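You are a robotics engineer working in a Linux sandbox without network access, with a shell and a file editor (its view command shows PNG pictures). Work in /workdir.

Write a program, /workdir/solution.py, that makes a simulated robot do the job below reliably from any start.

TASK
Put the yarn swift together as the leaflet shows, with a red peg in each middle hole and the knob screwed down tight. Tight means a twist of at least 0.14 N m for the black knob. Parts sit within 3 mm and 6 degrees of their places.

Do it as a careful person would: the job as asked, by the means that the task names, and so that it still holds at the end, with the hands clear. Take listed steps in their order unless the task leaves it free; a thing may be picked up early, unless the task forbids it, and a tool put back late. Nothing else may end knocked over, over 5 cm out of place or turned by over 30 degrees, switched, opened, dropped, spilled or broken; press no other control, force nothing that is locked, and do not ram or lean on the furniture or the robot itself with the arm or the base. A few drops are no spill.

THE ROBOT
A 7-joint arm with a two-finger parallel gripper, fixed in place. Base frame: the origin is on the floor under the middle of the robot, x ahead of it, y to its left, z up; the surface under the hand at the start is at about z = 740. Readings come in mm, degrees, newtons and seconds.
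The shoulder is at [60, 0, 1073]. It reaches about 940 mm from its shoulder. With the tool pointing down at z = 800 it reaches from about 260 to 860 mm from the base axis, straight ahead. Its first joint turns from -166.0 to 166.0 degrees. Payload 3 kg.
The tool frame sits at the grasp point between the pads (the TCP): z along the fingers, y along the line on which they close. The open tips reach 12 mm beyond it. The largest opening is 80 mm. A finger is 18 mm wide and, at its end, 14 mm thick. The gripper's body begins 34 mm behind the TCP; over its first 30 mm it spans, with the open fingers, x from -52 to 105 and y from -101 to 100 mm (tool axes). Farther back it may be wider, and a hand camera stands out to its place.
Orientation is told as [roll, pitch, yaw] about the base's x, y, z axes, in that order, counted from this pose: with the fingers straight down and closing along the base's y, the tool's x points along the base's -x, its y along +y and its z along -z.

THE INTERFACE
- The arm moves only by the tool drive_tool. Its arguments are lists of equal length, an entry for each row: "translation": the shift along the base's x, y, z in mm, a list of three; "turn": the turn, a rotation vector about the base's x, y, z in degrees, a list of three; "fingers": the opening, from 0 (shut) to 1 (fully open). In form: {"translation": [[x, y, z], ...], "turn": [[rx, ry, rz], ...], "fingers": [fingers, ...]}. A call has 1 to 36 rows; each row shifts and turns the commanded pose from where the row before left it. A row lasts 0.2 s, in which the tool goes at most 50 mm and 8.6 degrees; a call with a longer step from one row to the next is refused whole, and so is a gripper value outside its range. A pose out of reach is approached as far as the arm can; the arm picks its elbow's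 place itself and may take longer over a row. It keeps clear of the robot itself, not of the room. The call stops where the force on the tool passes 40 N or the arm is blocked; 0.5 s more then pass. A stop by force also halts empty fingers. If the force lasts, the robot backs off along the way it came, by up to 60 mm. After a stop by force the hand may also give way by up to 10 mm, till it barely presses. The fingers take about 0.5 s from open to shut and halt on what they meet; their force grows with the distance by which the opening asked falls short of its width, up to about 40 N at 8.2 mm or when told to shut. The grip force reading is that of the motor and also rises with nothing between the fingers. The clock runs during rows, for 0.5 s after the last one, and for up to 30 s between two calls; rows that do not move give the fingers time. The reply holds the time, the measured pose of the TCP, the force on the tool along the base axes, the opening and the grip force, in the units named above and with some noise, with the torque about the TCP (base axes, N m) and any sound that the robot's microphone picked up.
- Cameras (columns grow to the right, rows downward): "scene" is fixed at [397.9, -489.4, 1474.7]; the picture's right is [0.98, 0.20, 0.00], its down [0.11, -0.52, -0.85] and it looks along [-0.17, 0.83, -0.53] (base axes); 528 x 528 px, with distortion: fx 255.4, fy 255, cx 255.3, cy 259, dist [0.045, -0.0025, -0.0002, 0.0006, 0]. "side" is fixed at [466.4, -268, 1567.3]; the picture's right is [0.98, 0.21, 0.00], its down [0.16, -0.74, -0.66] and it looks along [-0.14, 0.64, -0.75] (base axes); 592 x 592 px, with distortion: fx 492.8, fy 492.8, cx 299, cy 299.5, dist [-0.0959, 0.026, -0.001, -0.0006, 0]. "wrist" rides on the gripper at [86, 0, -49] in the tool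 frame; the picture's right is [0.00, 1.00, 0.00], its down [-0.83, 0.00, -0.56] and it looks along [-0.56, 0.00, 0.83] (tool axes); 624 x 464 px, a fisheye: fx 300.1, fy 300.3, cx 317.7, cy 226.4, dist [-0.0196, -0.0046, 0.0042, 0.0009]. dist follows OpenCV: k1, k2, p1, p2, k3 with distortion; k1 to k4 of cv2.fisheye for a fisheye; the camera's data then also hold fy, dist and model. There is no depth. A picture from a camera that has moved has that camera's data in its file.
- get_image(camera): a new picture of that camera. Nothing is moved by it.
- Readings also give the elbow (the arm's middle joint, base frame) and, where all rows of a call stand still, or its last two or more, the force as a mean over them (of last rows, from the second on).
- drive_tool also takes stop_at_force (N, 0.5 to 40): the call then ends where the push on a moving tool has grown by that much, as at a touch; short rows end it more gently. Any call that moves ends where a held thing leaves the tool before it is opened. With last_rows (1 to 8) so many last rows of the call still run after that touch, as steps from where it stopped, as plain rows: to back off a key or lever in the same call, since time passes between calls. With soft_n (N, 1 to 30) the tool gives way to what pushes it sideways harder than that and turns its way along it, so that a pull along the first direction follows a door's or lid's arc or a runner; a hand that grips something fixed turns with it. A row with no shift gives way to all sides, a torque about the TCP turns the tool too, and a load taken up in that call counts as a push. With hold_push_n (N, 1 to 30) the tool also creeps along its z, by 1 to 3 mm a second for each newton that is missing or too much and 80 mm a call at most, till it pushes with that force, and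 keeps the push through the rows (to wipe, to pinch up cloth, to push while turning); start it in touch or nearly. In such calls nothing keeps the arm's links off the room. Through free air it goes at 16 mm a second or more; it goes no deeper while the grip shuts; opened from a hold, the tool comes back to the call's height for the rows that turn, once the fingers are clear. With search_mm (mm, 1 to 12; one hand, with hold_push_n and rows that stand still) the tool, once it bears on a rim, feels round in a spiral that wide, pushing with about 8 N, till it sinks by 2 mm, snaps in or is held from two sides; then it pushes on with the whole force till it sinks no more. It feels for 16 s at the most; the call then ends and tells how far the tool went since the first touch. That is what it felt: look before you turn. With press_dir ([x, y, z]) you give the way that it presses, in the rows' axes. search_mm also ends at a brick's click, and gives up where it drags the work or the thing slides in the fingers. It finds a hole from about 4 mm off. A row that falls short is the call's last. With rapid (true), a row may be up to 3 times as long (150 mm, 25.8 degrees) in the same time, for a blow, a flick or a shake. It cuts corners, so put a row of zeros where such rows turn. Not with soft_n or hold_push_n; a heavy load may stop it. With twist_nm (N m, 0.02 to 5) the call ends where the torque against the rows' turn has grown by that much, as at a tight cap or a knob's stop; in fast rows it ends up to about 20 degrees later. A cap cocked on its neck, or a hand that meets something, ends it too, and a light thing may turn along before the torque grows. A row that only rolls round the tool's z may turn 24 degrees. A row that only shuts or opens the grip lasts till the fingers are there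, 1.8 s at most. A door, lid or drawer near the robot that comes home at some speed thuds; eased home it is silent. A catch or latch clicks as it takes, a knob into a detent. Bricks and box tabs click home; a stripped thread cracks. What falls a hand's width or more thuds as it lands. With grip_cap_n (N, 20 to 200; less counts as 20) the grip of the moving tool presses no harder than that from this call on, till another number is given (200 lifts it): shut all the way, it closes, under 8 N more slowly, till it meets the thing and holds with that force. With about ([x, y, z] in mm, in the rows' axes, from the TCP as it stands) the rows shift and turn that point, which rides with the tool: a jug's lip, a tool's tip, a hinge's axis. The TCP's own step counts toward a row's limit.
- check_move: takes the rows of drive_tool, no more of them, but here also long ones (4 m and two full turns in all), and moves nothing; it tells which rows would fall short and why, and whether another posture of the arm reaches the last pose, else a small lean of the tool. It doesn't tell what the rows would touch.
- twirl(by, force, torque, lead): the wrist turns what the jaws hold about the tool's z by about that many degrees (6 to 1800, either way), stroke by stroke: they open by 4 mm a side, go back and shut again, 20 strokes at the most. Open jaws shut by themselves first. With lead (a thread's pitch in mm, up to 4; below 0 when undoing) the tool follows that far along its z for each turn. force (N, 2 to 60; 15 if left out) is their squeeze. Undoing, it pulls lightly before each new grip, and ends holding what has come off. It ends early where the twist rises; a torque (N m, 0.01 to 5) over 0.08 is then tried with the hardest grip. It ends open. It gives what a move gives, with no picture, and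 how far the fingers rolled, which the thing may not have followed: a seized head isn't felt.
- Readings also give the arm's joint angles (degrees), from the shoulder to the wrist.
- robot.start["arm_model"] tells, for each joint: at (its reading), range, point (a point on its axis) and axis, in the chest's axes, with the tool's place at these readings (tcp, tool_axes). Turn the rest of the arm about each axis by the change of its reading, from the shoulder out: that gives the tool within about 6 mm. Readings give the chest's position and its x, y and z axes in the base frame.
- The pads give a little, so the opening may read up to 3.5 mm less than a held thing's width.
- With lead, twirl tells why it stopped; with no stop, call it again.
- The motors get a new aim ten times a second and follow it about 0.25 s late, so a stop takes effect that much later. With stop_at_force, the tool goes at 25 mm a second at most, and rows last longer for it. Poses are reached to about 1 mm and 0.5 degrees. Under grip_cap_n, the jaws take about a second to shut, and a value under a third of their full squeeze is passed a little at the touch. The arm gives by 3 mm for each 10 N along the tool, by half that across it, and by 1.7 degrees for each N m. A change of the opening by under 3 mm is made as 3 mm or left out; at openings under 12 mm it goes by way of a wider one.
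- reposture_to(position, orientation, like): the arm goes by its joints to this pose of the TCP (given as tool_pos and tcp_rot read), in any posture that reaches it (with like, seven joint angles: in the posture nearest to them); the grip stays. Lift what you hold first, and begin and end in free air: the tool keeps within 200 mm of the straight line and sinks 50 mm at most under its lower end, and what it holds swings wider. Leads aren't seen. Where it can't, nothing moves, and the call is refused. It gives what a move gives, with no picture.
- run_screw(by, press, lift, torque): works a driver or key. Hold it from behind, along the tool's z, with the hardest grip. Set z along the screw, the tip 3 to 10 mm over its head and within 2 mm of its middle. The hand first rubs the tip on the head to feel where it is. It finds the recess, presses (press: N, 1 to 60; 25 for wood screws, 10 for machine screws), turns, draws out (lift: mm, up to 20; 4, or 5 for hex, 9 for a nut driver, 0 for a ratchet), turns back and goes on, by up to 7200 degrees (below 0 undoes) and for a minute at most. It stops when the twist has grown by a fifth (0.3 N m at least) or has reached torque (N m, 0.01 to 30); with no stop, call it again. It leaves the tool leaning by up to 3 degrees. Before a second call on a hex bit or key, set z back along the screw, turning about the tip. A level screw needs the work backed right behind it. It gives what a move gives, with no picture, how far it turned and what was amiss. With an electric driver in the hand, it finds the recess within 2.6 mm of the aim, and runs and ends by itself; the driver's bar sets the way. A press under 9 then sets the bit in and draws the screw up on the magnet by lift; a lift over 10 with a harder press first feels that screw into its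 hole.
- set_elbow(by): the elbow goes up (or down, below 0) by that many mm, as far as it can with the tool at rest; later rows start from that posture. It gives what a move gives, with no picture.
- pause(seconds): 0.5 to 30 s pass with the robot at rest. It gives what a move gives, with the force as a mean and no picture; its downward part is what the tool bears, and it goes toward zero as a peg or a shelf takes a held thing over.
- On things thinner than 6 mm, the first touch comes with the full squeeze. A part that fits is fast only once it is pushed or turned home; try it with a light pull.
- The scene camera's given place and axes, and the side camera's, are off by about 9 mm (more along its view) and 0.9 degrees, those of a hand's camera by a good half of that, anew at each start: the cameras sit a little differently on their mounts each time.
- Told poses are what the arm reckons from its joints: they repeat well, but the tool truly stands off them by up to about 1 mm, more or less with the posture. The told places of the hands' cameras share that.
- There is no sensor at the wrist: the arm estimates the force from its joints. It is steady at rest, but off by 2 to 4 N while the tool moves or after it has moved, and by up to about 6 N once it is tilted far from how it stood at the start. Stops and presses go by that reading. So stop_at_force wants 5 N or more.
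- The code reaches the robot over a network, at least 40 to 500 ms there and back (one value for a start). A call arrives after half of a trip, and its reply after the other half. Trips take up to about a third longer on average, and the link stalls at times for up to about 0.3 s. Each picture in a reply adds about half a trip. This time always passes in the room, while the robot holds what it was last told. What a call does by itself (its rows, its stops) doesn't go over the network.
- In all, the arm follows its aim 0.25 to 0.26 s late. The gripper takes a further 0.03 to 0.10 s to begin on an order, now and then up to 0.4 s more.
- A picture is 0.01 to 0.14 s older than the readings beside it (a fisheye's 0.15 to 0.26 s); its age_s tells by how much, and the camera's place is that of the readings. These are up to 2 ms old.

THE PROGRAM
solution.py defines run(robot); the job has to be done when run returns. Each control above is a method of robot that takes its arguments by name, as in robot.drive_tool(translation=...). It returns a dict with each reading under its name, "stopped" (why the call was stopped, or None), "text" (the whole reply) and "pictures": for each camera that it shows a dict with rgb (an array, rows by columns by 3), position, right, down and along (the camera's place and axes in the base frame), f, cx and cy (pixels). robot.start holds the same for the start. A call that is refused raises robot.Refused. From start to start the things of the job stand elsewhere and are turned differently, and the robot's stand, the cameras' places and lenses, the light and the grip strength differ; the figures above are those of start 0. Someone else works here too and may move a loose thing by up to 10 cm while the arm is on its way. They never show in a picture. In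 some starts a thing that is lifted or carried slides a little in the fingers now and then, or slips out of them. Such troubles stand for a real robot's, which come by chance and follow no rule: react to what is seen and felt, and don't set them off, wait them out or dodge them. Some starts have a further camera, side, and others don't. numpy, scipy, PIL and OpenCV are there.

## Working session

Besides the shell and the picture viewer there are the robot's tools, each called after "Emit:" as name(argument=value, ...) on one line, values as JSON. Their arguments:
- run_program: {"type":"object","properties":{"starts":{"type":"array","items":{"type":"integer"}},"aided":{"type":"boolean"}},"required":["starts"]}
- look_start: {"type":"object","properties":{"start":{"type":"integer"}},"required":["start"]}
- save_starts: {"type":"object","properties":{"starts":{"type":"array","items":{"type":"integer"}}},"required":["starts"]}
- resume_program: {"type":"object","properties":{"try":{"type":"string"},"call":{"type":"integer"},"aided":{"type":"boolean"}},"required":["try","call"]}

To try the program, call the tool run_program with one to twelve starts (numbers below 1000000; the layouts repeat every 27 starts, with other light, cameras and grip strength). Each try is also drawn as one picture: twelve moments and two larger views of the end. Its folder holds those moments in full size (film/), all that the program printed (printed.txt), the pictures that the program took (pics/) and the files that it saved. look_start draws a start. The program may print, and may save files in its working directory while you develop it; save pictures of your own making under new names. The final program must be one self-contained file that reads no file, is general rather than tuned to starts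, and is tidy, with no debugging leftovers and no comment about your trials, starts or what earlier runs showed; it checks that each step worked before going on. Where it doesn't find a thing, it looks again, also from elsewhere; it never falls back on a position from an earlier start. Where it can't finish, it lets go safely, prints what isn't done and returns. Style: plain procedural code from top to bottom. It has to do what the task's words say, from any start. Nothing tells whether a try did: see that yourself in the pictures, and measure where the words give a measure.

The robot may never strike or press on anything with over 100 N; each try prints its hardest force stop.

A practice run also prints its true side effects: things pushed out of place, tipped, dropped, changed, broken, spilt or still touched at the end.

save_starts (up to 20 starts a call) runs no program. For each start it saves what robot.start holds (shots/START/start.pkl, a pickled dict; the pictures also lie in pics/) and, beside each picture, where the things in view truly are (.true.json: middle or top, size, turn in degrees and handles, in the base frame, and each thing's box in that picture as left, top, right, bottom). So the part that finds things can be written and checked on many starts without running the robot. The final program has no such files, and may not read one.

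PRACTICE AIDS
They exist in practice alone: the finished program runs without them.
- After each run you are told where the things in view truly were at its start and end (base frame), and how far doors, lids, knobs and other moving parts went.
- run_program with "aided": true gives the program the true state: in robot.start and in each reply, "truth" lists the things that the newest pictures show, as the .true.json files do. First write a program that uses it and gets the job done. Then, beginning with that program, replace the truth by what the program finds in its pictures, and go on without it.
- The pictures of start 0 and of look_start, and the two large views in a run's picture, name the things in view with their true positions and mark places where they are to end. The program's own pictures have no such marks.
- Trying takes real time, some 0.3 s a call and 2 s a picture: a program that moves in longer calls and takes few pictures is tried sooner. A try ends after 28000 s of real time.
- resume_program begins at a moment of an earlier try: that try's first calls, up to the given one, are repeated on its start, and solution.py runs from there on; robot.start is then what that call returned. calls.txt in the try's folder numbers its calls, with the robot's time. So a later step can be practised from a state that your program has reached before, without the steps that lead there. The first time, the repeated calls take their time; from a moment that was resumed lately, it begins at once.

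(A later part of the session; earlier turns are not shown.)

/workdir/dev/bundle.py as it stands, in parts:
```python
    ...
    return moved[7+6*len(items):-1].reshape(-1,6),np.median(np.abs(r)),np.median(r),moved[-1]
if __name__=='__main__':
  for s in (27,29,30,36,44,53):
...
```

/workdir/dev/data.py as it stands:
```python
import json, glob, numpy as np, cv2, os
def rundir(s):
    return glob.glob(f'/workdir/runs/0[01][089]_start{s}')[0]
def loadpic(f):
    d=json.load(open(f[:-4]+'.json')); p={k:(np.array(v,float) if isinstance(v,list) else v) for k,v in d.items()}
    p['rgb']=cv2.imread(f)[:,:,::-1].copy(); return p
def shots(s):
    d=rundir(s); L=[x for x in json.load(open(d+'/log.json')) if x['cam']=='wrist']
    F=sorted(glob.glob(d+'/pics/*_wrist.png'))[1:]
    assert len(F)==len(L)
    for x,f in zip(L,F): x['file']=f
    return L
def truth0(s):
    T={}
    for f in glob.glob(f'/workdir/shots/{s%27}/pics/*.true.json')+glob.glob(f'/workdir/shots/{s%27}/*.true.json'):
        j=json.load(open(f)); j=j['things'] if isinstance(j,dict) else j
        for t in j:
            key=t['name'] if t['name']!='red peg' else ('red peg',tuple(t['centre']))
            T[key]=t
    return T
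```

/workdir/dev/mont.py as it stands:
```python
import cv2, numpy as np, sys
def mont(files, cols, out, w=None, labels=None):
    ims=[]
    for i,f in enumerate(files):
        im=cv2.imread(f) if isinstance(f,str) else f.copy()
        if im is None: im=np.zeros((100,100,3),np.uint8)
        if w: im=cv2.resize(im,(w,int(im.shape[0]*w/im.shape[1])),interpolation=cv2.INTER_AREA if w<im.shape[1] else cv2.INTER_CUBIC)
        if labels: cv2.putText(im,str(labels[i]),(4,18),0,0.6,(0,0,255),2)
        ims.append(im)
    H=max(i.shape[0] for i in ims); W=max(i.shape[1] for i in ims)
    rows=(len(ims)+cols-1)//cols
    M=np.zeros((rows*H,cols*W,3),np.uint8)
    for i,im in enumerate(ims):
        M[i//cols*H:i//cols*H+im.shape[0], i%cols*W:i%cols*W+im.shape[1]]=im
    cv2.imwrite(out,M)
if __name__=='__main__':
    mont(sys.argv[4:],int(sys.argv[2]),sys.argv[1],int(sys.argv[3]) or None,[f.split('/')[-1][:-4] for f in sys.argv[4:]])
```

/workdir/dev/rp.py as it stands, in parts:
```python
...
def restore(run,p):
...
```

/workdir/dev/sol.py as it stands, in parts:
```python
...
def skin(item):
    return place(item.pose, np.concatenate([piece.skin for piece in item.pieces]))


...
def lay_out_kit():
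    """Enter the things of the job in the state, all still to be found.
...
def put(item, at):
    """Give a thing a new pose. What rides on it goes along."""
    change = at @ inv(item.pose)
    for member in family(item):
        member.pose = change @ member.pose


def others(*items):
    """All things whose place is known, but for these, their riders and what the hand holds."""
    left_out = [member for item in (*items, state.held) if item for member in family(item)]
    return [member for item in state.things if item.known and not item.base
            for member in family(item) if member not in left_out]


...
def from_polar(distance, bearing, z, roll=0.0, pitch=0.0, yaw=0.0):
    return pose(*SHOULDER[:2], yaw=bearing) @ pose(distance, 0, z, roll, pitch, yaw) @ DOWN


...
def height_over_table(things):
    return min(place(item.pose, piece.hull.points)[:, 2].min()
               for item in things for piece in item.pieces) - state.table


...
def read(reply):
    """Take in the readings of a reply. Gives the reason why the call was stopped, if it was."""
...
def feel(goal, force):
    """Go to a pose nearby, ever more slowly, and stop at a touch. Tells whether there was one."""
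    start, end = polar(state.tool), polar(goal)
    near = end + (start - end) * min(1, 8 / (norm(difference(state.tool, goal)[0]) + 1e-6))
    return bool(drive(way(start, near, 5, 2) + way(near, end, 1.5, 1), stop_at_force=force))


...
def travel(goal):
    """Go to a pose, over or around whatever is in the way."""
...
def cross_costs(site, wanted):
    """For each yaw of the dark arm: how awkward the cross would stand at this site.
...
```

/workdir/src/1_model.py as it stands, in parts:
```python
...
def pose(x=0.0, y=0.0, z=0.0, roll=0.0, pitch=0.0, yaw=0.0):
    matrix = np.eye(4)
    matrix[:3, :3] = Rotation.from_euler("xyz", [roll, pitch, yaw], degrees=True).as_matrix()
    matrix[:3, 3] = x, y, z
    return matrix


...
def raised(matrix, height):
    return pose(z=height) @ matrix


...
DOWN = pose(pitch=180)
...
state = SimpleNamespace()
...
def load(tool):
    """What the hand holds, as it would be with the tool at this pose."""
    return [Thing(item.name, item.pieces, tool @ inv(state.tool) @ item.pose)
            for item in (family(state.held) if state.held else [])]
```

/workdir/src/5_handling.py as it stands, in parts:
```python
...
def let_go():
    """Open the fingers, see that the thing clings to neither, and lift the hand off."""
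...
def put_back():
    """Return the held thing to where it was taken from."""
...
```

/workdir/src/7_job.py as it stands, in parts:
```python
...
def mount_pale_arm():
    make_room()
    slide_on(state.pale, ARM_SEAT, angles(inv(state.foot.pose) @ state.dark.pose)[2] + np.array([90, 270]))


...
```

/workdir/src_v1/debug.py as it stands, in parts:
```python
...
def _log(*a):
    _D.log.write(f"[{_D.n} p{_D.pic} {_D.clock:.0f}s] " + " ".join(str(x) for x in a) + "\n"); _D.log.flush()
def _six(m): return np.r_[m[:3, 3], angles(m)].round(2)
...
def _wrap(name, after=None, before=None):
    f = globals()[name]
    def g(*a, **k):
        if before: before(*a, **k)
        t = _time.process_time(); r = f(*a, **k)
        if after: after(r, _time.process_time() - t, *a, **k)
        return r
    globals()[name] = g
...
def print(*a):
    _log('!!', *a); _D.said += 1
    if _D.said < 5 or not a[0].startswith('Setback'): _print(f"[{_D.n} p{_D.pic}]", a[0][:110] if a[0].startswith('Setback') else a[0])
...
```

```bash
cd /workdir && cat src/6_*.py src/7_*.py src/debug.py; cat dev/rp.py dev/lg dev/tr dev/qs dev/py
```

```text
# ---------------------------------------------------------------- making room

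CROSS_YAWS = np.arange(0, 180, 5)


def want(gap, ample, scant):
    """A cost that is nothing where a gap is ample, and 10 where it is scant."""
    return 10 * (np.maximum(ample - gap, 0) / (ample - scant)) ** 2


def gaps_to(things, spots, above=-5):
    """How far spots on the table are from the parts of things that stand higher than this."""
    points = np.concatenate([skin(item) for item in things])
    return cKDTree(points[points[:, 2] > state.table + above, :2]).query(spots)[0]


def spots_around(item, margin):
    """Spots near a thing that lie by a margin inside the area known to be table."""
    spots = item.pose[:2, 3] + np.mgrid[-360:361:15, -360:361:15].reshape(2, -1).T
    return spots[(spots @ state.ground.equations[:, :2].T + state.ground.equations[:, 2]).max(1) < -margin]


def bar_gaps(points, site):
    """For each yaw of an arm on a spindle at this site: how near it comes to these points."""
    x, y = (np.reshape(points, (-1, 3))[:, :2] - site).T
    cos, sin = np.cos(np.radians(CROSS_YAWS))[:, None], np.sin(np.radians(CROSS_YAWS))[:, None]
    return np.maximum(abs(x * cos + y * sin) - 205, abs(y * cos - x * sin) - 15).min(1, initial=500)


def cross_costs(site, wanted):
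    """For each yaw of the dark arm: how awkward the cross would stand at this site.

    The wanted things have to be taken from the table beside it.
    """
    paper = skin(state.leaflet)
    paper = paper[abs(paper[:, 2] - state.table - 55) < 12]
    pegs = [peg.pose[:3, 3] for peg in state.pegs if peg.base is state.block]
    ways = np.c_[np.cos(np.radians(CROSS_YAWS)), np.sin(np.radians(CROSS_YAWS))]
    farthest_hole = norm(site - SHOULDER[:2] + np.multiply.outer(MIDDLE_HOLES, ways), axis=2).max(0)
    either = (want(bar_gaps(paper, site), 30, 12) + want(bar_gaps(pegs, site), 75, 40)
              + want(807 - farthest_hole, 45, 22)
              + want(bar_gaps([place(item.pose, (0, 0, item.grips[0][1])) for item in wanted], site), 125, 80))
    if not state.knob.base:
        either += np.minimum(want(bar_gaps(state.knob.pose[:3, 3], site), 115, 20), 3)
    costs = either + np.roll(either, len(either) // 2)
    if not state.pale.base:
        costs += want(bar_gaps(skin(state.pale)[::7], site), 35, 15)
        costs += want(bar_gaps(state.pale.pose[:3, 3], site), 130, 112)
    return costs


def shoves(way_to_go, turn, step):
    """The changes of pose that take the foot along the table and turn the cross, step by step."""
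    centre = pose(*state.foot.pose[:3, 3])
    count = int(max(norm(way_to_go), 2 * abs(turn)) / step) + 2
    return [pose(*share * way_to_go) @ centre @ pose(yaw=share * turn) @ inv(centre)
            for share in np.linspace(0, 1, count + 1)[1:]]


def can_shove(way_to_go, turn):
    around = others(state.foot)
    for change in shoves(way_to_go, turn, 12):
        swift = [Thing(item.name, item.pieces, change @ item.pose) for item in family(state.foot)]
        if clearances(swift, around).min() < 5:
            return False
    return True


def shove(way_to_go, turn):
    """Slide the foot over the table and turn the cross. The foot is too heavy to be lifted safely."""
    foot = state.foot
    handle = next(item for item in (state.pale, state.dark, foot) if item in family(foot))
    stages, around = [change @ handle.pose for change in shoves(way_to_go, turn, 40)], others(foot)
    reach_for(handle, lambda grip: {spin: max(stance(handle, at, grip, around, {spin: 0})[0] for at in stages)
                                    for spin in handle.turns})
    close_on(handle)
    changes = shoves(way_to_go, turn, 6)
    stopped = drive([change @ raised(state.tool, 2 * (handle is foot)) for change in changes])
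    put(foot, changes[-1] @ foot.pose)
    open_to(handle.width + ROOM)
    move(raised(state.tool, HOVER))
    sight(foot, look())
    if stopped:
        raise Setback(f"the foot could not be slid: {stopped}")


def make_room(wanted=()):
    """Choose where and how the cross is to lie, and bring the foot, with what is on it, there."""
    foot, here = state.foot, state.foot.pose[:2, 3]
    turns = ((CROSS_YAWS - angles(state.dark.pose)[2] + 90) % 180 - 90) * bool(state.dark.base)
    turns[abs(turns) <= 2.5] = 0
    turning = np.where(turns, 6 + abs(turns) / 15, 0)
    options = [(cost, 0 * here, index) for index, cost in enumerate(cross_costs(here, wanted) + turning)]
    staying = min(cost for cost, _, index in options if not turns[index])

    spots, around = spots_around(foot, 45), others(foot)
    small = [item for item in (state.collar, state.knob) if not item.base]
    costs = (10 + norm(spots - here, axis=1) / 25 + want(gaps_to(around, spots) - 70, 28, 16)
             + sum(want(gaps_to([item], spots) - 70, 40, 20) for item in small))
    passable = gaps_to(around, np.linspace(here + 0 * spots, spots, 12)[1:]).min(0) > 76
    for cost, site in zip(costs[passable], spots[passable]):
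        if cost < staying:
            by_yaw = cost + cross_costs(site, wanted) + turning
            options.append((by_yaw.min(), site - here, by_yaw.argmin()))

    for _, way_to_go, index in sorted(options, key=lambda option: option[0]):
        state.cross_yaw = CROSS_YAWS[index]
        if not (way_to_go.any() or turns[index]):
            return
        if can_shove(way_to_go, turns[index]):
            shove(way_to_go, turns[index])
            return


def knob_is_handy(coming=()):
    """Whether the knob can be taken from straight above, also once these things are in place."""
    knob = state.knob
    grip = pose(z=knob.grips[0][1]) @ DOWN
    return stance(knob, knob.pose, grip, [*others(knob), *coming], any_turn(knob))[0] < 13


def handy_spot(coming=()):
    """A pose on the table, near the knob, with room for the hand all round."""
    around, spots = [*others(state.knob), *coming], spots_around(state.knob, 5)
    costs = (norm(spots - state.knob.pose[:2, 3], axis=1) / 60
             + want(gaps_to(around, spots), 60, 40) + want(gaps_to(around, spots, 40), 135, 80)
             + want(800 - norm(spots - SHOULDER[:2], axis=1), 90, 30))
    return pose(*spots[costs.argmin()], state.table)


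# ---------------------------------------------------------------- the job

SPINDLE_TIP = (0, 0, 81)
COLLAR_SEAT, ARM_SEAT, KNOB_SEAT = 34, 48, 70
THREAD_PITCH = 1.25
TIGHT = 0.25


def slide_on(item, height, turns):
    """Put a part over the spindle and down to this height on the foot."""
    insert(item, state.foot, SPINDLE_TIP, dict.fromkeys(turns, 0), SPINDLE_TIP[2] - height, 12, 1.5)
    leave_seated()


def mount_dark_arm():
    """Put the dark arm on, after moving the knob if the cross would come to be in its way."""
    foot = state.foot
    make_room()
    cross = [Thing("arm", PALE_ARM, pose(*foot.pose[:2, 3], state.table + ARM_SEAT, yaw=state.cross_yaw + yaw))
             for yaw in (0, 90)]
    if lean(state.knob.pose) < 45 and not knob_is_handy(cross):
        shift(state.knob, handy_spot(cross))
    slide_on(state.dark, ARM_SEAT, state.cross_yaw - angles(foot.pose)[2] + np.array([0, 180]))


def mount_pale_arm():
    make_room()
    slide_on(state.pale, ARM_SEAT, angles(inv(state.foot.pose) @ state.dark.pose)[2] + np.array([90, 270]))


def start_knob():
    """Set the knob on the end of the thread."""
    knob = state.knob
    if not knob_is_handy():
        make_room([knob])
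    if lean(knob.pose) > 135:
        # It stands on its head. Set down this far over, it drops on its side.
        at = handy_spot()
        shift(knob, at @ pose(yaw=polar(at)[1]) @ pose(z=18, pitch=118) @ pose(z=-18))
    elif lean(knob.pose) < 45 and not knob_is_handy():
        shift(knob, handy_spot())
    insert(knob, state.foot, SPINDLE_TIP, any_turn(knob), 3.5, 6, 2)
    leave_seated()


def tighten_knob():
    """Screw the knob down until it takes the twist and stands on the spindle's shoulder."""
    knob, foot = state.knob, state.foot
    reach_for(knob, lambda grip: any_turn(knob, 0 if lean(grip @ DOWN) < 1 else np.inf))
    for _ in range(7):
        state.opening = knob.width + 10
        stopped = read(state.robot.twirl(by=720, force=20, torque=TIGHT, lead=THREAD_PITCH))
        open_to(knob.width + ROOM)
        height = state.tool[2, 3] - foot.pose[2, 3] - knob.grips[0][1]
        put(knob, foot.pose @ pose(z=np.clip(height, KNOB_SEAT, 78)))
        view = look()
        sight(foot, view)
        if fit(knob, [view], THREADED) < 0.5:
            knob.base, knob.known = None, False
            raise Setback("the knob has come off the spindle")
        height = knob.pose[2, 3] - foot.pose[2, 3]
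        if stopped and "twist" in stopped and height < KNOB_SEAT + 1.5:
            state.tight = True
            move(raised(state.tool, HOVER))
            return
        move(pose(*place(foot.pose, (0, 0, height + knob.grips[0][1])), yaw=angles(state.tool @ DOWN)[2]) @ DOWN)
    raise Setback("the knob does not get tight")


def empty_holes():
    """The middle holes without a peg, as arm and place along it."""
    return [(arm, x) for arm in (state.dark, state.pale) for x in MIDDLE_HOLES
            if not any(peg.base is arm and x * place(inv(arm.pose), peg.pose[:3, 3])[0] > 0 for peg in state.pegs)]


def next_peg():
    """A peg, arm and hole that go together: fallen and near pegs first, to holes far from the block."""
    holes = sorted(empty_holes(), key=lambda spot: -norm(place(spot[0].pose, (spot[1], 0, 0)) - state.block.pose[:3, 3]))
    pegs = sorted((peg for peg in state.pegs if peg.base in (None, state.block)),
                  key=lambda peg: (bool(peg.base), norm(peg.pose[:3, 3] - state.foot.pose[:3, 3])))
    for peg, (arm, x) in itertools.product(pegs, holes):
        if plan_grip(peg, bound_for(peg, levelled(arm.pose @ pose(x, 0, 5)), PEG_TURNS))[0] < np.inf:
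            return peg, arm, x
    return None


def set_peg():
    choice = next_peg()
    if not choice:
        make_room([peg for peg in state.pegs if not peg.base])
        choice = next_peg()
    if not choice:
        raise Setback("no peg can be brought to a hole")
    peg, arm, x = choice
    plug_in(peg, arm, (x, 0, 20), 15)


def inspect():
    """Look at the finished swift from above."""
    distance, bearing = polar(state.foot.pose)[:2]
    views = [overview(bearing + offset, distance - 120) for offset in (-8, 8)]
    if not confirm(state.foot, views):
        raise Setback("the swift is not as it was left")
    for peg in state.pegs:
        if fit(peg, views, LEANING) < 0.4:
            peg.base, peg.known = None, False
            raise Setback(f"the {peg.name} has left its hole")


def assemble():
    """Do the steps of the leaflet that are still to be done."""
    if not state.collar.base:
        make_room()
        slide_on(state.collar, COLLAR_SEAT, state.collar.turns)
    if not state.dark.base:
        mount_dark_arm()
    if not state.pale.base:
        mount_pale_arm()
    if not state.knob.base:
        start_knob()
    if not state.tight:
        tighten_knob()
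    while empty_holes():
        set_peg()
    inspect()


def free_hand():
    """Lift the hand and put back what it holds. Failing that, lower the thing until it rests."""
    move(raised(state.tool, HOVER * (state.tool[2, 3] < state.table + 200)))
    if state.held:
        try:
            put_back()
        except Setback as trouble:
            print(f"Setback: {trouble}")
    if state.held:
        item = state.held
        travel(raised(pose(*item.origin[:3, 3] - item.pose[:3, 3]) @ state.tool, 50))
        feel(raised(state.tool, -height_over_table([item]) - 5), 7)
        item.known = False
        let_go()


def regroup():
    """Free the hand and see how things stand now."""
    if state.ground is None:
        survey()
        return
    free_hand()
    state.opening, middle = 80, polar(state.foot.pose)[1]
    take_stock([look()] + [overview(middle + offset) for offset in (-30, 0, 30)])


def give_up():
    """Free the hand and tell what is not done."""
    try:
        free_hand()
    except (Setback, state.robot.Refused) as trouble:
        print(f"Setback: {trouble}")
    left = [f"the {item.name} is not on" for item in (state.collar, state.dark, state.pale, state.knob)
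            if not item.base]
    left += ["the knob is not tight"] * (not state.tight)
    left += [f"{len(empty_holes())} middle holes have no peg"] * bool(empty_holes())
    print("Not done: " + ("; ".join(left) or "the last check failed"))


def run(robot):
    vars(state).update(robot=robot, held=None, opening=80, mount=None, told_mount=None, table=NOMINAL_TABLE,
                       ground=None, tight=False, setbacks=0)
    lay_out_kit()
    read(robot.pause(seconds=0.5))
    while state.setbacks < 15:
        try:
            regroup()
            assemble()
            print("The yarn swift is put together.")
            return
        except (Setback, robot.Refused) as trouble:
            print(f"Setback: {trouble}")
            state.setbacks += 1
    give_up()


# ================================================================ DEBUG (not part of the final program)
import time as _time, traceback as _tb, pickle as _pk
np.set_printoptions(precision=2, suppress=True, linewidth=200)
_D = SimpleNamespace(log=None, n=0, pic=0, truth={}, clock=0, said=0, snaps=[])
_NM = {'foot': 'swift foot', 'dark arm': 'dark lower arm', 'pale arm': 'pale upper arm', 'collar': 'brass collar', 'knob': 'black knob', 'peg block': 'peg block'}
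_MID = {'foot': 41, 'dark arm': 10, 'pale arm': 10, 'collar': 7, 'knob': 15, 'peg block': 9}
def _log(*a):
    _D.log.write(f"[{_D.n} p{_D.pic} {_D.clock:.0f}s] " + " ".join(str(x) for x in a) + "\n"); _D.log.flush()
def _six(m): return np.r_[m[:3, 3], angles(m)].round(2)
def _err(item):
    name = 'red peg' if item.name.startswith('peg ') and item.name != 'peg block' else _NM.get(item.name)
    mid = place(item.pose, (0, 0, _MID.get(item.name, 54)))
    ts = [t for t in _D.truth or [] if t['name'] == name]
    if not ts: return ''
    t = min(ts, key=lambda t: norm(mid - t['centre']))
    return f"err {(mid - t['centre']).round(1)} tilt {t['tilt']}"
class _Robot:
    def __init__(s, r): s.r = r; s.Refused = r.Refused; s.start = r.start
    def __getattr__(s, k):
        def call(**kw):
            rep = getattr(s.r, k)(**kw); _D.n += 1
            if 'clock' in rep: _D.clock = rep['clock']
            if k == 'get_image':
                _D.pic += 1; _D.truth = rep.get('truth')
                _D.snaps.append((_D.n, _D.pic, _snap()))
            elif k != 'pause':
                odd = {a: b for a, b in rep.items() if a not in ('clock', 'tool_pos', 'tcp_rot', 'wrist_force', 'wrist_torque', 'finger_gap', 'finger_force', 'joint angles', 'elbow', "joints allow a turn about the tool's z of", 'mean force', 'text', 'pictures', 'truth', 'chest position', 'chest axes') and b is not None}
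                _log('  >', k[:5], len(kw.get('fingers', [])), kw.get('stop_at_force', ''), rep['tool_pos'], rep['tcp_rot'], 'F', rep['wrist_force'], 'gap', rep['finger_gap'], str(odd or '').replace('the force on the tool changed by as much as was asked', 'TOUCH')[:160 if 'asked;' not in str(odd) else 40])
            return rep
        return call
def _snap():
    d = {k: v for k, v in vars(state).items() if k in ('opening', 'mount', 'told_mount', 'table', 'tight', 'tool', 'gap', 'cross_yaw')}
    d['ground'] = None if state.ground is None else state.ground.points[state.ground.vertices]
    d['held'] = state.held and state.held.name
    d['things'] = [(t.name, t.pose, t.base and t.base.name, t.known, getattr(t, 'origin', None)) for t in state.things]
    return d
def _restore(d):
    by = {t.name: t for t in state.things}
    for name, at, base, known, origin in d['things']:
        vars(by[name]).update(pose=at, base=by.get(base), known=known, origin=origin)
    vars(state).update({k: v for k, v in d.items() if k not in ('things', 'held', 'ground')})
    state.held = by.get(d['held']); state.ground = None if d['ground'] is None else ConvexHull(d['ground'])
def _wrap(name, after=None, before=None):
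    f = globals()[name]
    def g(*a, **k):
        if before: before(*a, **k)
        t = _time.process_time(); r = f(*a, **k)
        if after: after(r, _time.process_time() - t, *a, **k)
        return r
    globals()[name] = g
_wrap('fit', lambda r, t, item, views, play, *a, **k: _log('   fit', item.name, len(views), 'held' if item is state.held else '', f"q {r:.2f}", _six(inv(state.tool @ DOWN) @ item.pose) if item is state.held else _six(item.pose), _err(item) if len(views) == 1 else ''))
_wrap('calibrate', lambda r, t, *a: _log('calibrate', f"{r:.2f} table {state.table:.2f}", np.r_[difference(state.told_mount, state.mount)].round(2)))
_wrap('stencil_matches', lambda r, t, views, stencil, *a: _log('   stencil', stencil[0], [(round(float(s), 2), _six(p)[[0, 1, 5]].tolist()) for s, p in r]))
_wrap('plan_grip', lambda r, t, item, *a, **k: _log('plan_grip', item.name, r, f"{t:.1f}s"))
_wrap('route', lambda r, t, goal: _log('  route', [c[[0, 1, 2, 4, 5]].round().astype(int).tolist() for c in r], f"{t:.1f}s"))
_wrap('best_turn', lambda r, t, *a: _log('best_turn', r))
_wrap('feel', lambda r, t, goal, force: _log('feel', r, difference(state.tool, goal)[0].round(1)))
_wrap('make_room', lambda r, t, *a: _log('cross yaw', state.cross_yaw, cross_costs(state.foot.pose[:2, 3]).min().round(1)))
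for _n in ('pick', 'insert', 'leave_seated', 'shift'):
    _wrap(_n, before=lambda item, *a, _n=_n, **k: _log('==', _n, item.name, a if _n == 'shift' else ''))
for _n in ('regroup', 'tighten_knob', 'inspect', 'set_down'):
    _wrap(_n, before=lambda *a, _n=_n, **k: _log('==', _n))
_print = print
def print(*a):
    _log('!!', *a); _D.said += 1
    if _D.said < 5 or not a[0].startswith('Setback'): _print(f"[{_D.n} p{_D.pic}]", a[0][:110] if a[0].startswith('Setback') else a[0])
_run = run
def run(robot):
    _D.log = open('log.txt', 'w')
    try:
        _run(_Robot(robot))
    except Exception:
        print(_tb.format_exc()[-1500:])
    finally:
        _pk.dump(_D.snaps, open('snaps.pkl', 'wb'))
        _print(f"calls {_D.n} pics {_D.pic} clock {_D.clock:.0f} cpu {_time.process_time():.0f}")
"""replay helpers: restore the program state at picture p of a debug run"""
import sys,glob,pickle,json; sys.path.insert(0,'/workdir/dev')
from data import loadpic
from mont import mont
import sol; from sol import *
np.set_printoptions(precision=2,suppress=True,linewidth=200)
def six(m): return np.r_[m[:3,3],angles(m)].round(2)
def rdir(r): return glob.glob(f'/workdir/runs/{r}')[0] if glob.glob(f'/workdir/runs/{r}') else glob.glob(f'/workdir/runs/{r}*')[0]
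def restore(run,p):
    d0=rdir(run); d={q:s for n,q,s in pickle.load(open(d0+'/snaps.pkl','rb'))}[p]
    lay_out_kit(); by={t.name:t for t in state.things}
    for name,at,base,known,origin in d['things']: vars(by[name]).update(pose=at,base=by.get(base),known=known,origin=origin)
    vars(state).update({k:v for k,v in d.items() if k not in('things','held','ground')})
    state.held=by.get(d['held']); state.ground=None if d['ground'] is None else ConvexHull(d['ground'])
    F=sorted(glob.glob(d0+'/pics/*_wrist.png'))[1:]
    pic=loadpic(F[p-1]); set_tool(camera_pose(pic)@inv(state.told_mount))
    return develop(pic)
def picfile(run,p): return sorted(glob.glob(rdir(run)+'/pics/*_wrist.png'))[p]
def overlay(view,things,k=2,reach=3,crop=None):
    im=(np.clip(view.rgb**(1/2.2)*0.7,0,1)**0.8*255).astype(np.uint8)[:,:,::-1]; im=cv2.resize(im,None,fx=k,fy=k,interpolation=cv2.INTER_CUBIC)
    for it in things:
        E=seen_edges(view,it,others(),reach)
        if not E: continue
        pts,sl,off,found=(np.concatenate(c) for c in zip(*E))
        for p,o,f in zip(project(view,pts),off,found):
            col=(255,0,255) if not f else (0,255,0) if abs(o)<0.5 else (0,255,255) if o>0 else (255,128,0)
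            cv2.circle(im,(int(((p[0]+.5)*k-.5)*16),int(((p[1]+.5)*k-.5)*16)),24,col,-1,cv2.LINE_AA,4)
    if crop: im=im[crop[1]*k:crop[3]*k,crop[0]*k:crop[2]*k]
    return im
#!/bin/bash
# dev/lg run from to : log lines between call numbers
awk -v a=${2:-0} -v b=${3:-99999} '{n=substr($1,2)+0; if(n>=a&&n<=b) print}' /workdir/runs/$1/log.txt | sed 's/stopped in row/row/; s/  */ /g' | cut -c1-${4:-175}
#!/usr/bin/env python3
"""dev/tr prefix: troubles seen in the logs (in-hand slides, stops, setbacks)"""
import sys,glob,re
for d in sorted(glob.glob('/workdir/runs/'+sys.argv[1]+'*'),key=lambda s:int(s.split('start')[-1])):
    out=[];last=None
    for l in open(d+'/log.txt'):
        n=l.split()[0][1:]
        if '== pick' in l: last=None
        m=re.search(r'fit (.*) 1 held q ([\d.]+) \[(.*?)\]',l)
        if m:
            v=[float(x) for x in m[3].split()]; nm=m[1]
            if last is None: last=[v[0] if 'arm' in nm else 0,0,{'foot':-64,'knob':-23}.get(nm,-78.5 if 'peg' in nm else -17),0,0,0]; first=True
            if float(m[2])>0.5 and abs(v[4])<9 and max(abs(v[0]-last[0])/1.5,abs(v[2]-last[2]),abs(v[4]-last[4])/1.5)>1.8 or (abs(v[4])>=9 and not first and abs(v[4]-last[4])>2.7): out.append(f'{n}:{nm} slide x{v[0]-last[0]:.0f} z{v[2]-last[2]:.0f} p{v[4]-last[4]:.0f}')
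            if float(m[2])>0.5: last=v; first=False
            else: out.append(f'{n}:{nm} q{m[2]}')
        if "'stopped'" in l and 'TOUCH' not in l and 'twirl' not in l: out.append(f"{n}:STOP "+l.split("'stopped':")[1].strip()[:70])
        if 'feel True' in l and 'twirl' not in l:
            v=[float(x) for x in l.split('[')[2].split(']')[0].split()]
            if abs(v[2])>7: out.append(f'{n}:touch{v[2]}')
    print(d.split('/')[-1],'; '.join(out[:12]))
#!/usr/bin/env python3
"""dev/qs prefix: lowest best-q per picture and item"""
import sys,glob,re,numpy as np,collections
R=collections.defaultdict(dict)
for d in glob.glob('/workdir/runs/'+sys.argv[1]+'*'):
    for l in open(d+'/log.txt'):
        m=re.search(r' p(\d+) .*fit (.*) (\d) (held)? q ([\d.]+)',l)
        if m:
            D=R[m[2].rstrip(' 1234'),m[3]=='1',m[4] or '']; k=(d.split('start')[-1],int(m[1]),m[2]); D[k]=max(D.get(k,0),float(m[5]))
for k in sorted(R):
    s=sorted(R[k].items(),key=lambda t:t[1]); print(k,len(s),'median',s[len(s)//2][1],' '.join(f'{a[0]}/p{a[1]}:{q}' for a,q in s[:5]))
#!/bin/bash
cd /workdir; dev/build.sh; OMP_NUM_THREADS=1 OPENBLAS_NUM_THREADS=1 PYTHONPATH=/workdir/dev:$PYTHONPATH python3 "$@"
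```

View /workdir/start0/pics/000_side.png

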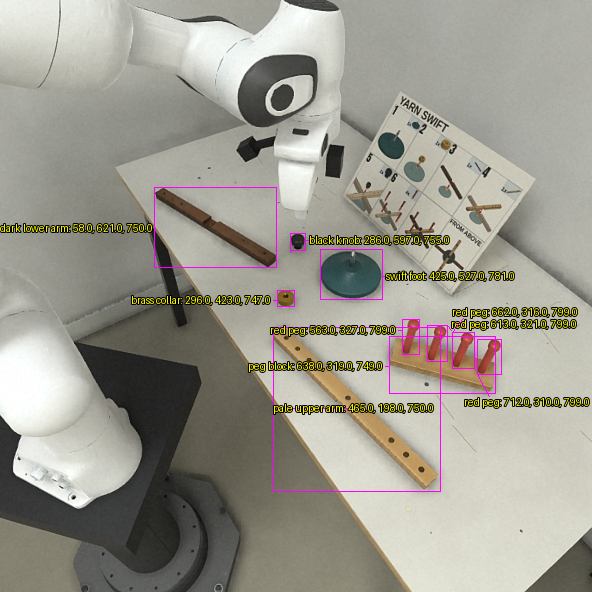

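```bash
cd /workdir && python3 - <<'E'
import re
def sub(f,a,b):
    s=open(f).read(); assert s.count(a)==1,(f,a,s.count(a)); open(f,'w').write(s.replace(a,b))
sub('src/7_job.py','''        mount_pale_arm()
    if not state.knob.base:''','''        mount_pale_arm()
    # Notched together, the two arms move as one.
    state.pale.base = state.dark
    if not state.knob.base:''')
sub('src/7_job.py','''    if state.held:
        try:
            put_back()
        except Setback as trouble:
            print(f"Setback: {trouble}")
    if state.held:
        item = state.held
        travel(raised(pose(*item.origin[:3, 3] - item.pose[:3, 3]) @ state.tool, 50))
        feel(raised(state.tool, -height_over_table([item]) - 5), 7)
        item.known = False
        let_go()
''','''    for remedy in (put_back, carry_back, lower_and_release):
        try:
            if state.held:
                remedy()
        except Setback as trouble:
            print(f"Setback: {trouble}")
''')
s=open('src/5_handling.py').read()
s+='''

def carry_back():
    """Hold the thing over the place that it was taken from, however it hangs in the fingers."""
    item = state.held
    travel(raised(pose(*item.origin[:3, 3] - item.pose[:3, 3]) @ state.tool, 50))


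def lower_and_release():
    """Lower the held thing until it rests on something, and leave it there."""
    feel(raised(state.tool, -height_over_table([state.held]) - 5), 7)
    state.held.known = False
    let_go()
'''
open('src/5_handling.py','w').write(s)
f='src/debug.py'
sub(f,"d['things'] = [(t.name, t.pose, t.base and t.base.name, t.known, getattr(t, 'origin', None)) for t in state.things]",
 "d['things'] = [(t.name, t.pose, t.base and t.base.name, t.known, getattr(t, 'origin', None), t.seat and (t.seat[0].name, t.seat[1]), getattr(t, 'source', None) and t.source.name) for t in state.things]")
sub(f,"""    for name, at, base, known, origin in d['things']:
        vars(by[name]).update(pose=at, base=by.get(base), known=known, origin=origin)""","""    for name, at, base, known, origin, seat, source in d['things']:
        vars(by[name]).update(pose=at, base=by.get(base), known=known, origin=origin, seat=seat and (by[seat[0]], seat[1]), source=by.get(source))""")
sub(f,"'cross_yaw')}","'cross_yaw', 'setbacks')}")
sub(f,"lambda r, t, views, stencil, *a: _log('   stencil', stencil[0], ","lambda r, t, views, item, level, *a: _log('   stencil', item.name, level, ")
sub(f,"_log('plan_grip', item.name, r, f\"{t:.1f}s\")","_log('plan_grip', item.name, round(r[0], 1), None if r[1] is None else _six(r[1] @ DOWN)[[0, 2, 4]], r[2], f\"{t:.1f}s\")")
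sub(f,"cross_costs(state.foot.pose[:2, 3]).min().round(1)))","cross_costs(state.foot.pose[:2, 3], *(a or [()])).min().round(1), f\"{t:.1f}s\"))")
sub(f,"""for _n in ('pick', 'insert', 'leave_seated', 'shift'):
    _wrap(_n, before=lambda item, *a, _n=_n, **k: _log('==', _n, item.name, a if _n == 'shift' else ''))
for _n in ('regroup', 'tighten_knob', 'inspect', 'set_down'):""","""for _n in ('pick', 'insert', 'shift', 'find', 'check_seat'):
    _wrap(_n, before=lambda item, *a, _n=_n, **k: _log('==', _n, item.name, _six(a[0]) if _n == 'shift' else ''))
_wrap('shove', before=lambda *a: _log('== shove', *a))
for _n in ('regroup', 'tighten_knob', 'inspect', 'set_down', 'leave_seated', 'put_back', 'carry_back', 'lower_and_release'):""")
sub('dev/rp.py',"for name,at,base,known,origin in d['things']: vars(by[name]).update(pose=at,base=by.get(base),known=known,origin=origin)",
"for name,at,base,known,origin,*more in d['things']:\n        vars(by[name]).update(pose=at,base=by.get(base),known=known,origin=origin)\n        if more: vars(by[name]).update(seat=more[0] and (by[more[0][0]],more[0][1]),source=by.get(more[1]))")
E
cat dev/ins; python3 -c "
import json;d=json.load(open('/workdir/shots/0/pics/000_scene.true.json'))
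for t in d['things']: print({k:v for k,v in t.items() if k in('name','centre','size','yaw','tilt')})"; ls runs | tail -15
```

```text
#!/usr/bin/env python3
"""dev/ins prefixes: first insertion tries: planned pitch, fitted in-hand pose, relative error along camera side (u) and across (v)"""
import sys,glob,re,numpy as np,collections
R=collections.defaultdict(list)
for pre in sys.argv[1:]:
  for d in glob.glob('/workdir/runs/'+pre+'*'):
    item=None
    for l in open(d+'/log.txt'):
        m=re.search(r'== insert (.*?) $',l.rstrip('\n'))
        if m: item=m[1]; H=[];B=[];plan=None;placing=False;first=True
        if not item: continue
        m=re.search(r'plan_grip .*\((-?\d+), (\d+), (-?\d+)\)',l)
        if m and not placing: plan=int(m[3])
        if 'best_turn' in l: placing=True
        m=re.search(r'> drive.*?\] \[(.*?)\] F',l)
        if m: yaw=np.radians(float(m[1].split(',')[2]))
        if not placing: continue
        m=re.search(r'fit (.*) 1 (held)? q ([\d.]+) \[(.*?)\] err \[(.*?)\] tilt (\d+)',l)
        if m:
            e=np.array([float(x) for x in m[5].split()])
            if m[2]: H.append((e,[float(x) for x in m[4].split()],int(m[6]))); B.append(None)
            elif B: B[-1]=e
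        m=re.search(r'feel (\w+) \[(.*?)\]',l)
        if m and H and B[-1] is not None and plan is not None:
            rel=np.mean([h[0]-b for h,b in zip(H,B) if b is not None],0)
            u=-(rel[0]*np.cos(yaw)+rel[1]*np.sin(yaw)); v=-rel[0]*np.sin(yaw)+rel[1]*np.cos(yaw)
            R[item.rstrip(' 1234'),plan].append((u,v,rel[2],H[-1][1][4]+plan,H[-1][2],m[1]=='True' and float(m[2].split()[2])<-6.5)); item=None
np.set_printoptions(precision=1,suppress=True)
for k in sorted(R):
    a=np.array(R[k],float); print(k,len(a),'mean u v z dpitch',a[:,:4].mean(0),'sd',a[:,:4].std(0),'tilt',a[:,4].mean().round(1),'missed',int(a[:,5].sum()))
{'name': 'swift foot', 'centre': [425.0, 527.0, 781.0], 'size': [140.0, 140.0, 81.0], 'yaw': -67.0, 'tilt': 0}
{'name': 'brass collar', 'centre': [296.0, 423.0, 747.0], 'size': [36.0, 36.0, 14.0], 'yaw': 20.0, 'tilt': 0}
{'name': 'dark lower arm', 'centre': [58.0, 621.0, 750.0], 'size': [410.0, 30.0, 20.0], 'yaw': -28.0, 'tilt': 0}
{'name': 'pale upper arm', 'centre': [465.0, 198.0, 750.0], 'size': [410.0, 30.0, 20.0], 'yaw': -38.0, 'tilt': 0}
{'name': 'red peg', 'centre': [563.0, 327.0, 799.0], 'size': [22.0, 22.0, 108.0], 'yaw': -7.0, 'tilt': 0}
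{'name': 'red peg', 'centre': [613.0, 321.0, 799.0], 'size': [22.0, 22.0, 108.0], 'yaw': -7.0, 'tilt': 0}
{'name': 'red peg', 'centre': [662.0, 316.0, 799.0], 'size': [22.0, 22.0, 108.0], 'yaw': -7.0, 'tilt': 0}
{'name': 'red peg', 'centre': [712.0, 310.0, 799.0], 'size': [22.0, 22.0, 108.0], 'yaw': -7.0, 'tilt': 0}
{'name': 'black knob', 'centre': [286.0, 597.0, 755.0], 'size': [33.0, 33.0, 30.0], 'yaw': -119.0, 'tilt': 0}
{'name': 'peg block', 'centre': [638.0, 319.0, 749.0], 'size': [200.0, 60.0, 18.0], 'yaw': -7.0, 'tilt': 0}
015_start9
016_start18
017_start18
018_start11
018_start12
018_start14
018_start18
018_start19
018_start21
018_start22
018_start23
018_start4
018_start5
018_start6
018_start8
```

```bash
cd /workdir && cat > dev/plan.py <<'E'
"""offline planning over the layouts, from the true places"""
import sys,json,glob,time
import sol; from sol import *
np.set_printoptions(precision=1,suppress=True,linewidth=200)
def truth(n):
    T={}
    for f in glob.glob(f'/workdir/shots/{n}/pics/000_*.true.json'):
        for t in json.load(open(f))['things']: T[t['name']]=t
    return T
def setup(n):
    vars(state).update(held=None,opening=80,table=740.,tight=False,setbacks=0,gap=80,tool=from_polar(470,45,1150))
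    lay_out_kit(); T=truth(n)
    for it,name in ((state.foot,'swift foot'),(state.collar,'brass collar'),(state.dark,'dark lower arm'),(state.pale,'pale upper arm'),(state.knob,'black knob'),(state.block,'peg block'),(state.leaflet,'leaflet')):
        if name not in T: return False
        t=T[name]; at=pose(*t['centre'][:2],740,yaw=t['yaw'])
        if name=='leaflet': at=at@LEAF
        put(it,at); it.known=True
    state.ground=ConvexHull(np.concatenate([skin(item)[:, :2] for item in others()]))
    return True
LEAF=pose(0,-97)
if __name__=='__main__' and sys.argv[1]=='leaf':
    import rp
    for n in (4,5,6):
        rp.restore(f'018_start{n}',12); t=truth(n)['leaflet']; print(t['centre'],t['yaw'],t['size'],t['tilt'],rp.six(inv(pose(*t['centre'][:2],740,yaw=t['yaw']))@state.leaflet.pose))
E
dev/py dev/plan.py leaf
```

```text
Traceback (most recent call last):
  File "/workdir/dev/plan.py", line 24, in <module>
    rp.restore(f'018_start{n}',12); t=truth(n)['leaflet']; print(t['centre'],t['yaw'],t['size'],t['tilt'],rp.six(inv(pose(*t['centre'][:2],740,yaw=t['yaw']))@state.leaflet.pose))
                                      ~~~~~~~~^^^^^^^^^^^
KeyError: 'leaflet'
```

```bash
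cd /workdir && python3 - <<'E'
import json,glob,collections
c=collections.Counter()
for n in range(27):
    T=set()
    for f in glob.glob(f'/workdir/shots/{n}/pics/000_*.true.json'):
        for t in json.load(open(f))['things']: T.add(t['name'])
    c.update(T)
print(c)
d=json.load(open('/workdir/shots/0/pics/000_scene.true.json')); print(d.keys()); print([t for t in d['things']][-2:])
E
ls runs
```

```text
Counter({'brass collar': 27, 'black knob': 27, 'red peg': 27, 'swift foot': 27, 'dark lower arm': 27, 'pale upper arm': 27, 'peg block': 6, 'leaflet': 1})
dict_keys(['time_s', 'things'])
[{'name': 'black knob', 'centre': [286.0, 597.0, 755.0], 'size': [33.0, 33.0, 30.0], 'yaw': -119.0, 'tilt': 0, 'foot_top_z': [740.0, 770.0], 'box': [272, 257, 279, 264]}, {'name': 'peg block', 'centre': [638.0, 319.0, 749.0], 'size': [200.0, 60.0, 18.0], 'yaw': -7.0, 'tilt': 0, 'foot_top_z': [740.0, 758.0], 'box': [327, 299, 385, 324]}]
003_start0
004_start0
005_start0
006_start0
007_start0
007_start1
007_start2
008_start27
008_start28
008_start29
008_start30
008_start31
008_start32
008_start33
008_start34
008_start35
009_start36
009_start37
009_start38
009_start39
009_start40
009_start41
009_start42
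009_start43
009_start44
010_start45
010_start46
010_start47
010_start48
010_start49
010_start50
010_start51
010_start52
010_start53
011_start16
012_start0
013_start0
014_start0
014_start1
014_start2
014_start3
015_start10
015_start13
015_start15
015_start17
015_start18
015_start20
015_start7
015_start9
016_start18
017_start18
018_start11
018_start12
018_start14
018_start18
018_start19
018_start21
018_start22
018_start23
018_start4
018_start5
018_start6
018_start8
```

```bash
cd /workdir && ls runs/008_start27 runs/008_start27/pics runs/011_start16; cat dev/vt.py dev/data.py
```

```text
runs/008_start27:
calls.txt
film
film.png
log.json
pics
printed.txt
solution.py

runs/008_start27/pics:
000_scene.json
000_scene.png
000_side.json
000_side.png
000_wrist.json
000_wrist.png
002_wrist.json
002_wrist.png
004_wrist.json
004_wrist.png
007_wrist.json
007_wrist.png
009_wrist.json
009_wrist.png
010_scene.json
010_scene.png
014_wrist.json
014_wrist.png
016_wrist.json
016_wrist.png
019_wrist.json
019_wrist.png
021_wrist.json
021_wrist.png
024_wrist.json
024_wrist.png
026_wrist.json
026_wrist.png
029_wrist.json
029_wrist.png
031_wrist.json
031_wrist.png
033_wrist.json
033_wrist.png
037_wrist.json
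037_wrist.png
039_wrist.json
039_wrist.png
042_wrist.json
042_wrist.png
044_wrist.json
044_wrist.png

runs/011_start16:
calls.txt
film
film.png
pics
printed.txt
solution.py
x01_foot.pkl
x02_foot.pkl
x03_foot.pkl
x04_foot.pkl
x05_a.pkl
x06_a.pkl
import sys,time; sys.path.insert(0,'/workdir/dev')
from data import *
from mont import mont
import sol; from sol import *
np.set_printoptions(precision=2,suppress=True,linewidth=200)
NOM=pose(86,0,-49,-34.22,0,90)
state.told_mount=NOM.copy(); state.mount=NOM.copy(); state.table=740.
MODEL={'swift foot':FOOT,'brass collar':COLLAR,'dark lower arm':DARK_ARM,'pale upper arm':PALE_ARM,'black knob':KNOB,'red peg':PEG,'peg block':BLOCK,'leaflet':LEAFLET}
def true_things(truth):
    out=[]
    for t in truth:
        if t['name'] not in MODEL: continue
        c=t['centre']; P=pose(c[0],c[1],t['foot_top_z'][0],yaw=t['yaw'])
        if t['name']=='leaflet':
            if P[:2,1]@P[:2,3]<0: P=P@pose(yaw=180)
            P=P@pose(y=-96.5)
        out.append(thing(t['name'],MODEL[t['name']],P))
    return out
def overlay(view,things,k=2,reach=3,crop=None):
    im=(np.clip(view.rgb**(1/2.2)*0.7,0,1)**0.8*255).astype(np.uint8)[:,:,::-1]; im=cv2.resize(im,None,fx=k,fy=k,interpolation=cv2.INTER_CUBIC)
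    for it in things:
        E=seen_edges(view,it,[o for o in things if o is not it],reach)
        if not E: continue
        pts,sl,off,found=(np.concatenate(c) for c in zip(*E))
        for p,o,f in zip(project(view,pts),off,found):
            col=(255,0,255) if not f else (0,255,0) if abs(o)<0.5 else (0,255,255) if o>0 else (255,128,0)
            cv2.circle(im,(int(((p[0]+.5)*k-.5)*16),int(((p[1]+.5)*k-.5)*16)),16,col,-1,cv2.LINE_AA,4)
    if crop: im=im[crop[1]*k:crop[3]*k,crop[0]*k:crop[2]*k]
    return im
def allthings(L):
    K={}
    for x in L:
        for t in x['truth']: K[t['name'] if t['name']!='red peg' else tuple(t['centre'])]=t
    return list(K.values())
import json, glob, numpy as np, cv2, os
def rundir(s):
    return glob.glob(f'/workdir/runs/0[01][089]_start{s}')[0]
def loadpic(f):
    d=json.load(open(f[:-4]+'.json')); p={k:(np.array(v,float) if isinstance(v,list) else v) for k,v in d.items()}
    p['rgb']=cv2.imread(f)[:,:,::-1].copy(); return p
def shots(s):
    d=rundir(s); L=[x for x in json.load(open(d+'/log.json')) if x['cam']=='wrist']
    F=sorted(glob.glob(d+'/pics/*_wrist.png'))[1:]
    assert len(F)==len(L)
    for x,f in zip(L,F): x['file']=f
    return L
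def truth0(s):
    T={}
    for f in glob.glob(f'/workdir/shots/{s%27}/pics/*.true.json')+glob.glob(f'/workdir/shots/{s%27}/*.true.json'):
        j=json.load(open(f)); j=j['things'] if isinstance(j,dict) else j
        for t in j:
            key=t['name'] if t['name']!='red peg' else ('red peg',tuple(t['centre']))
            T[key]=t
    return T
```

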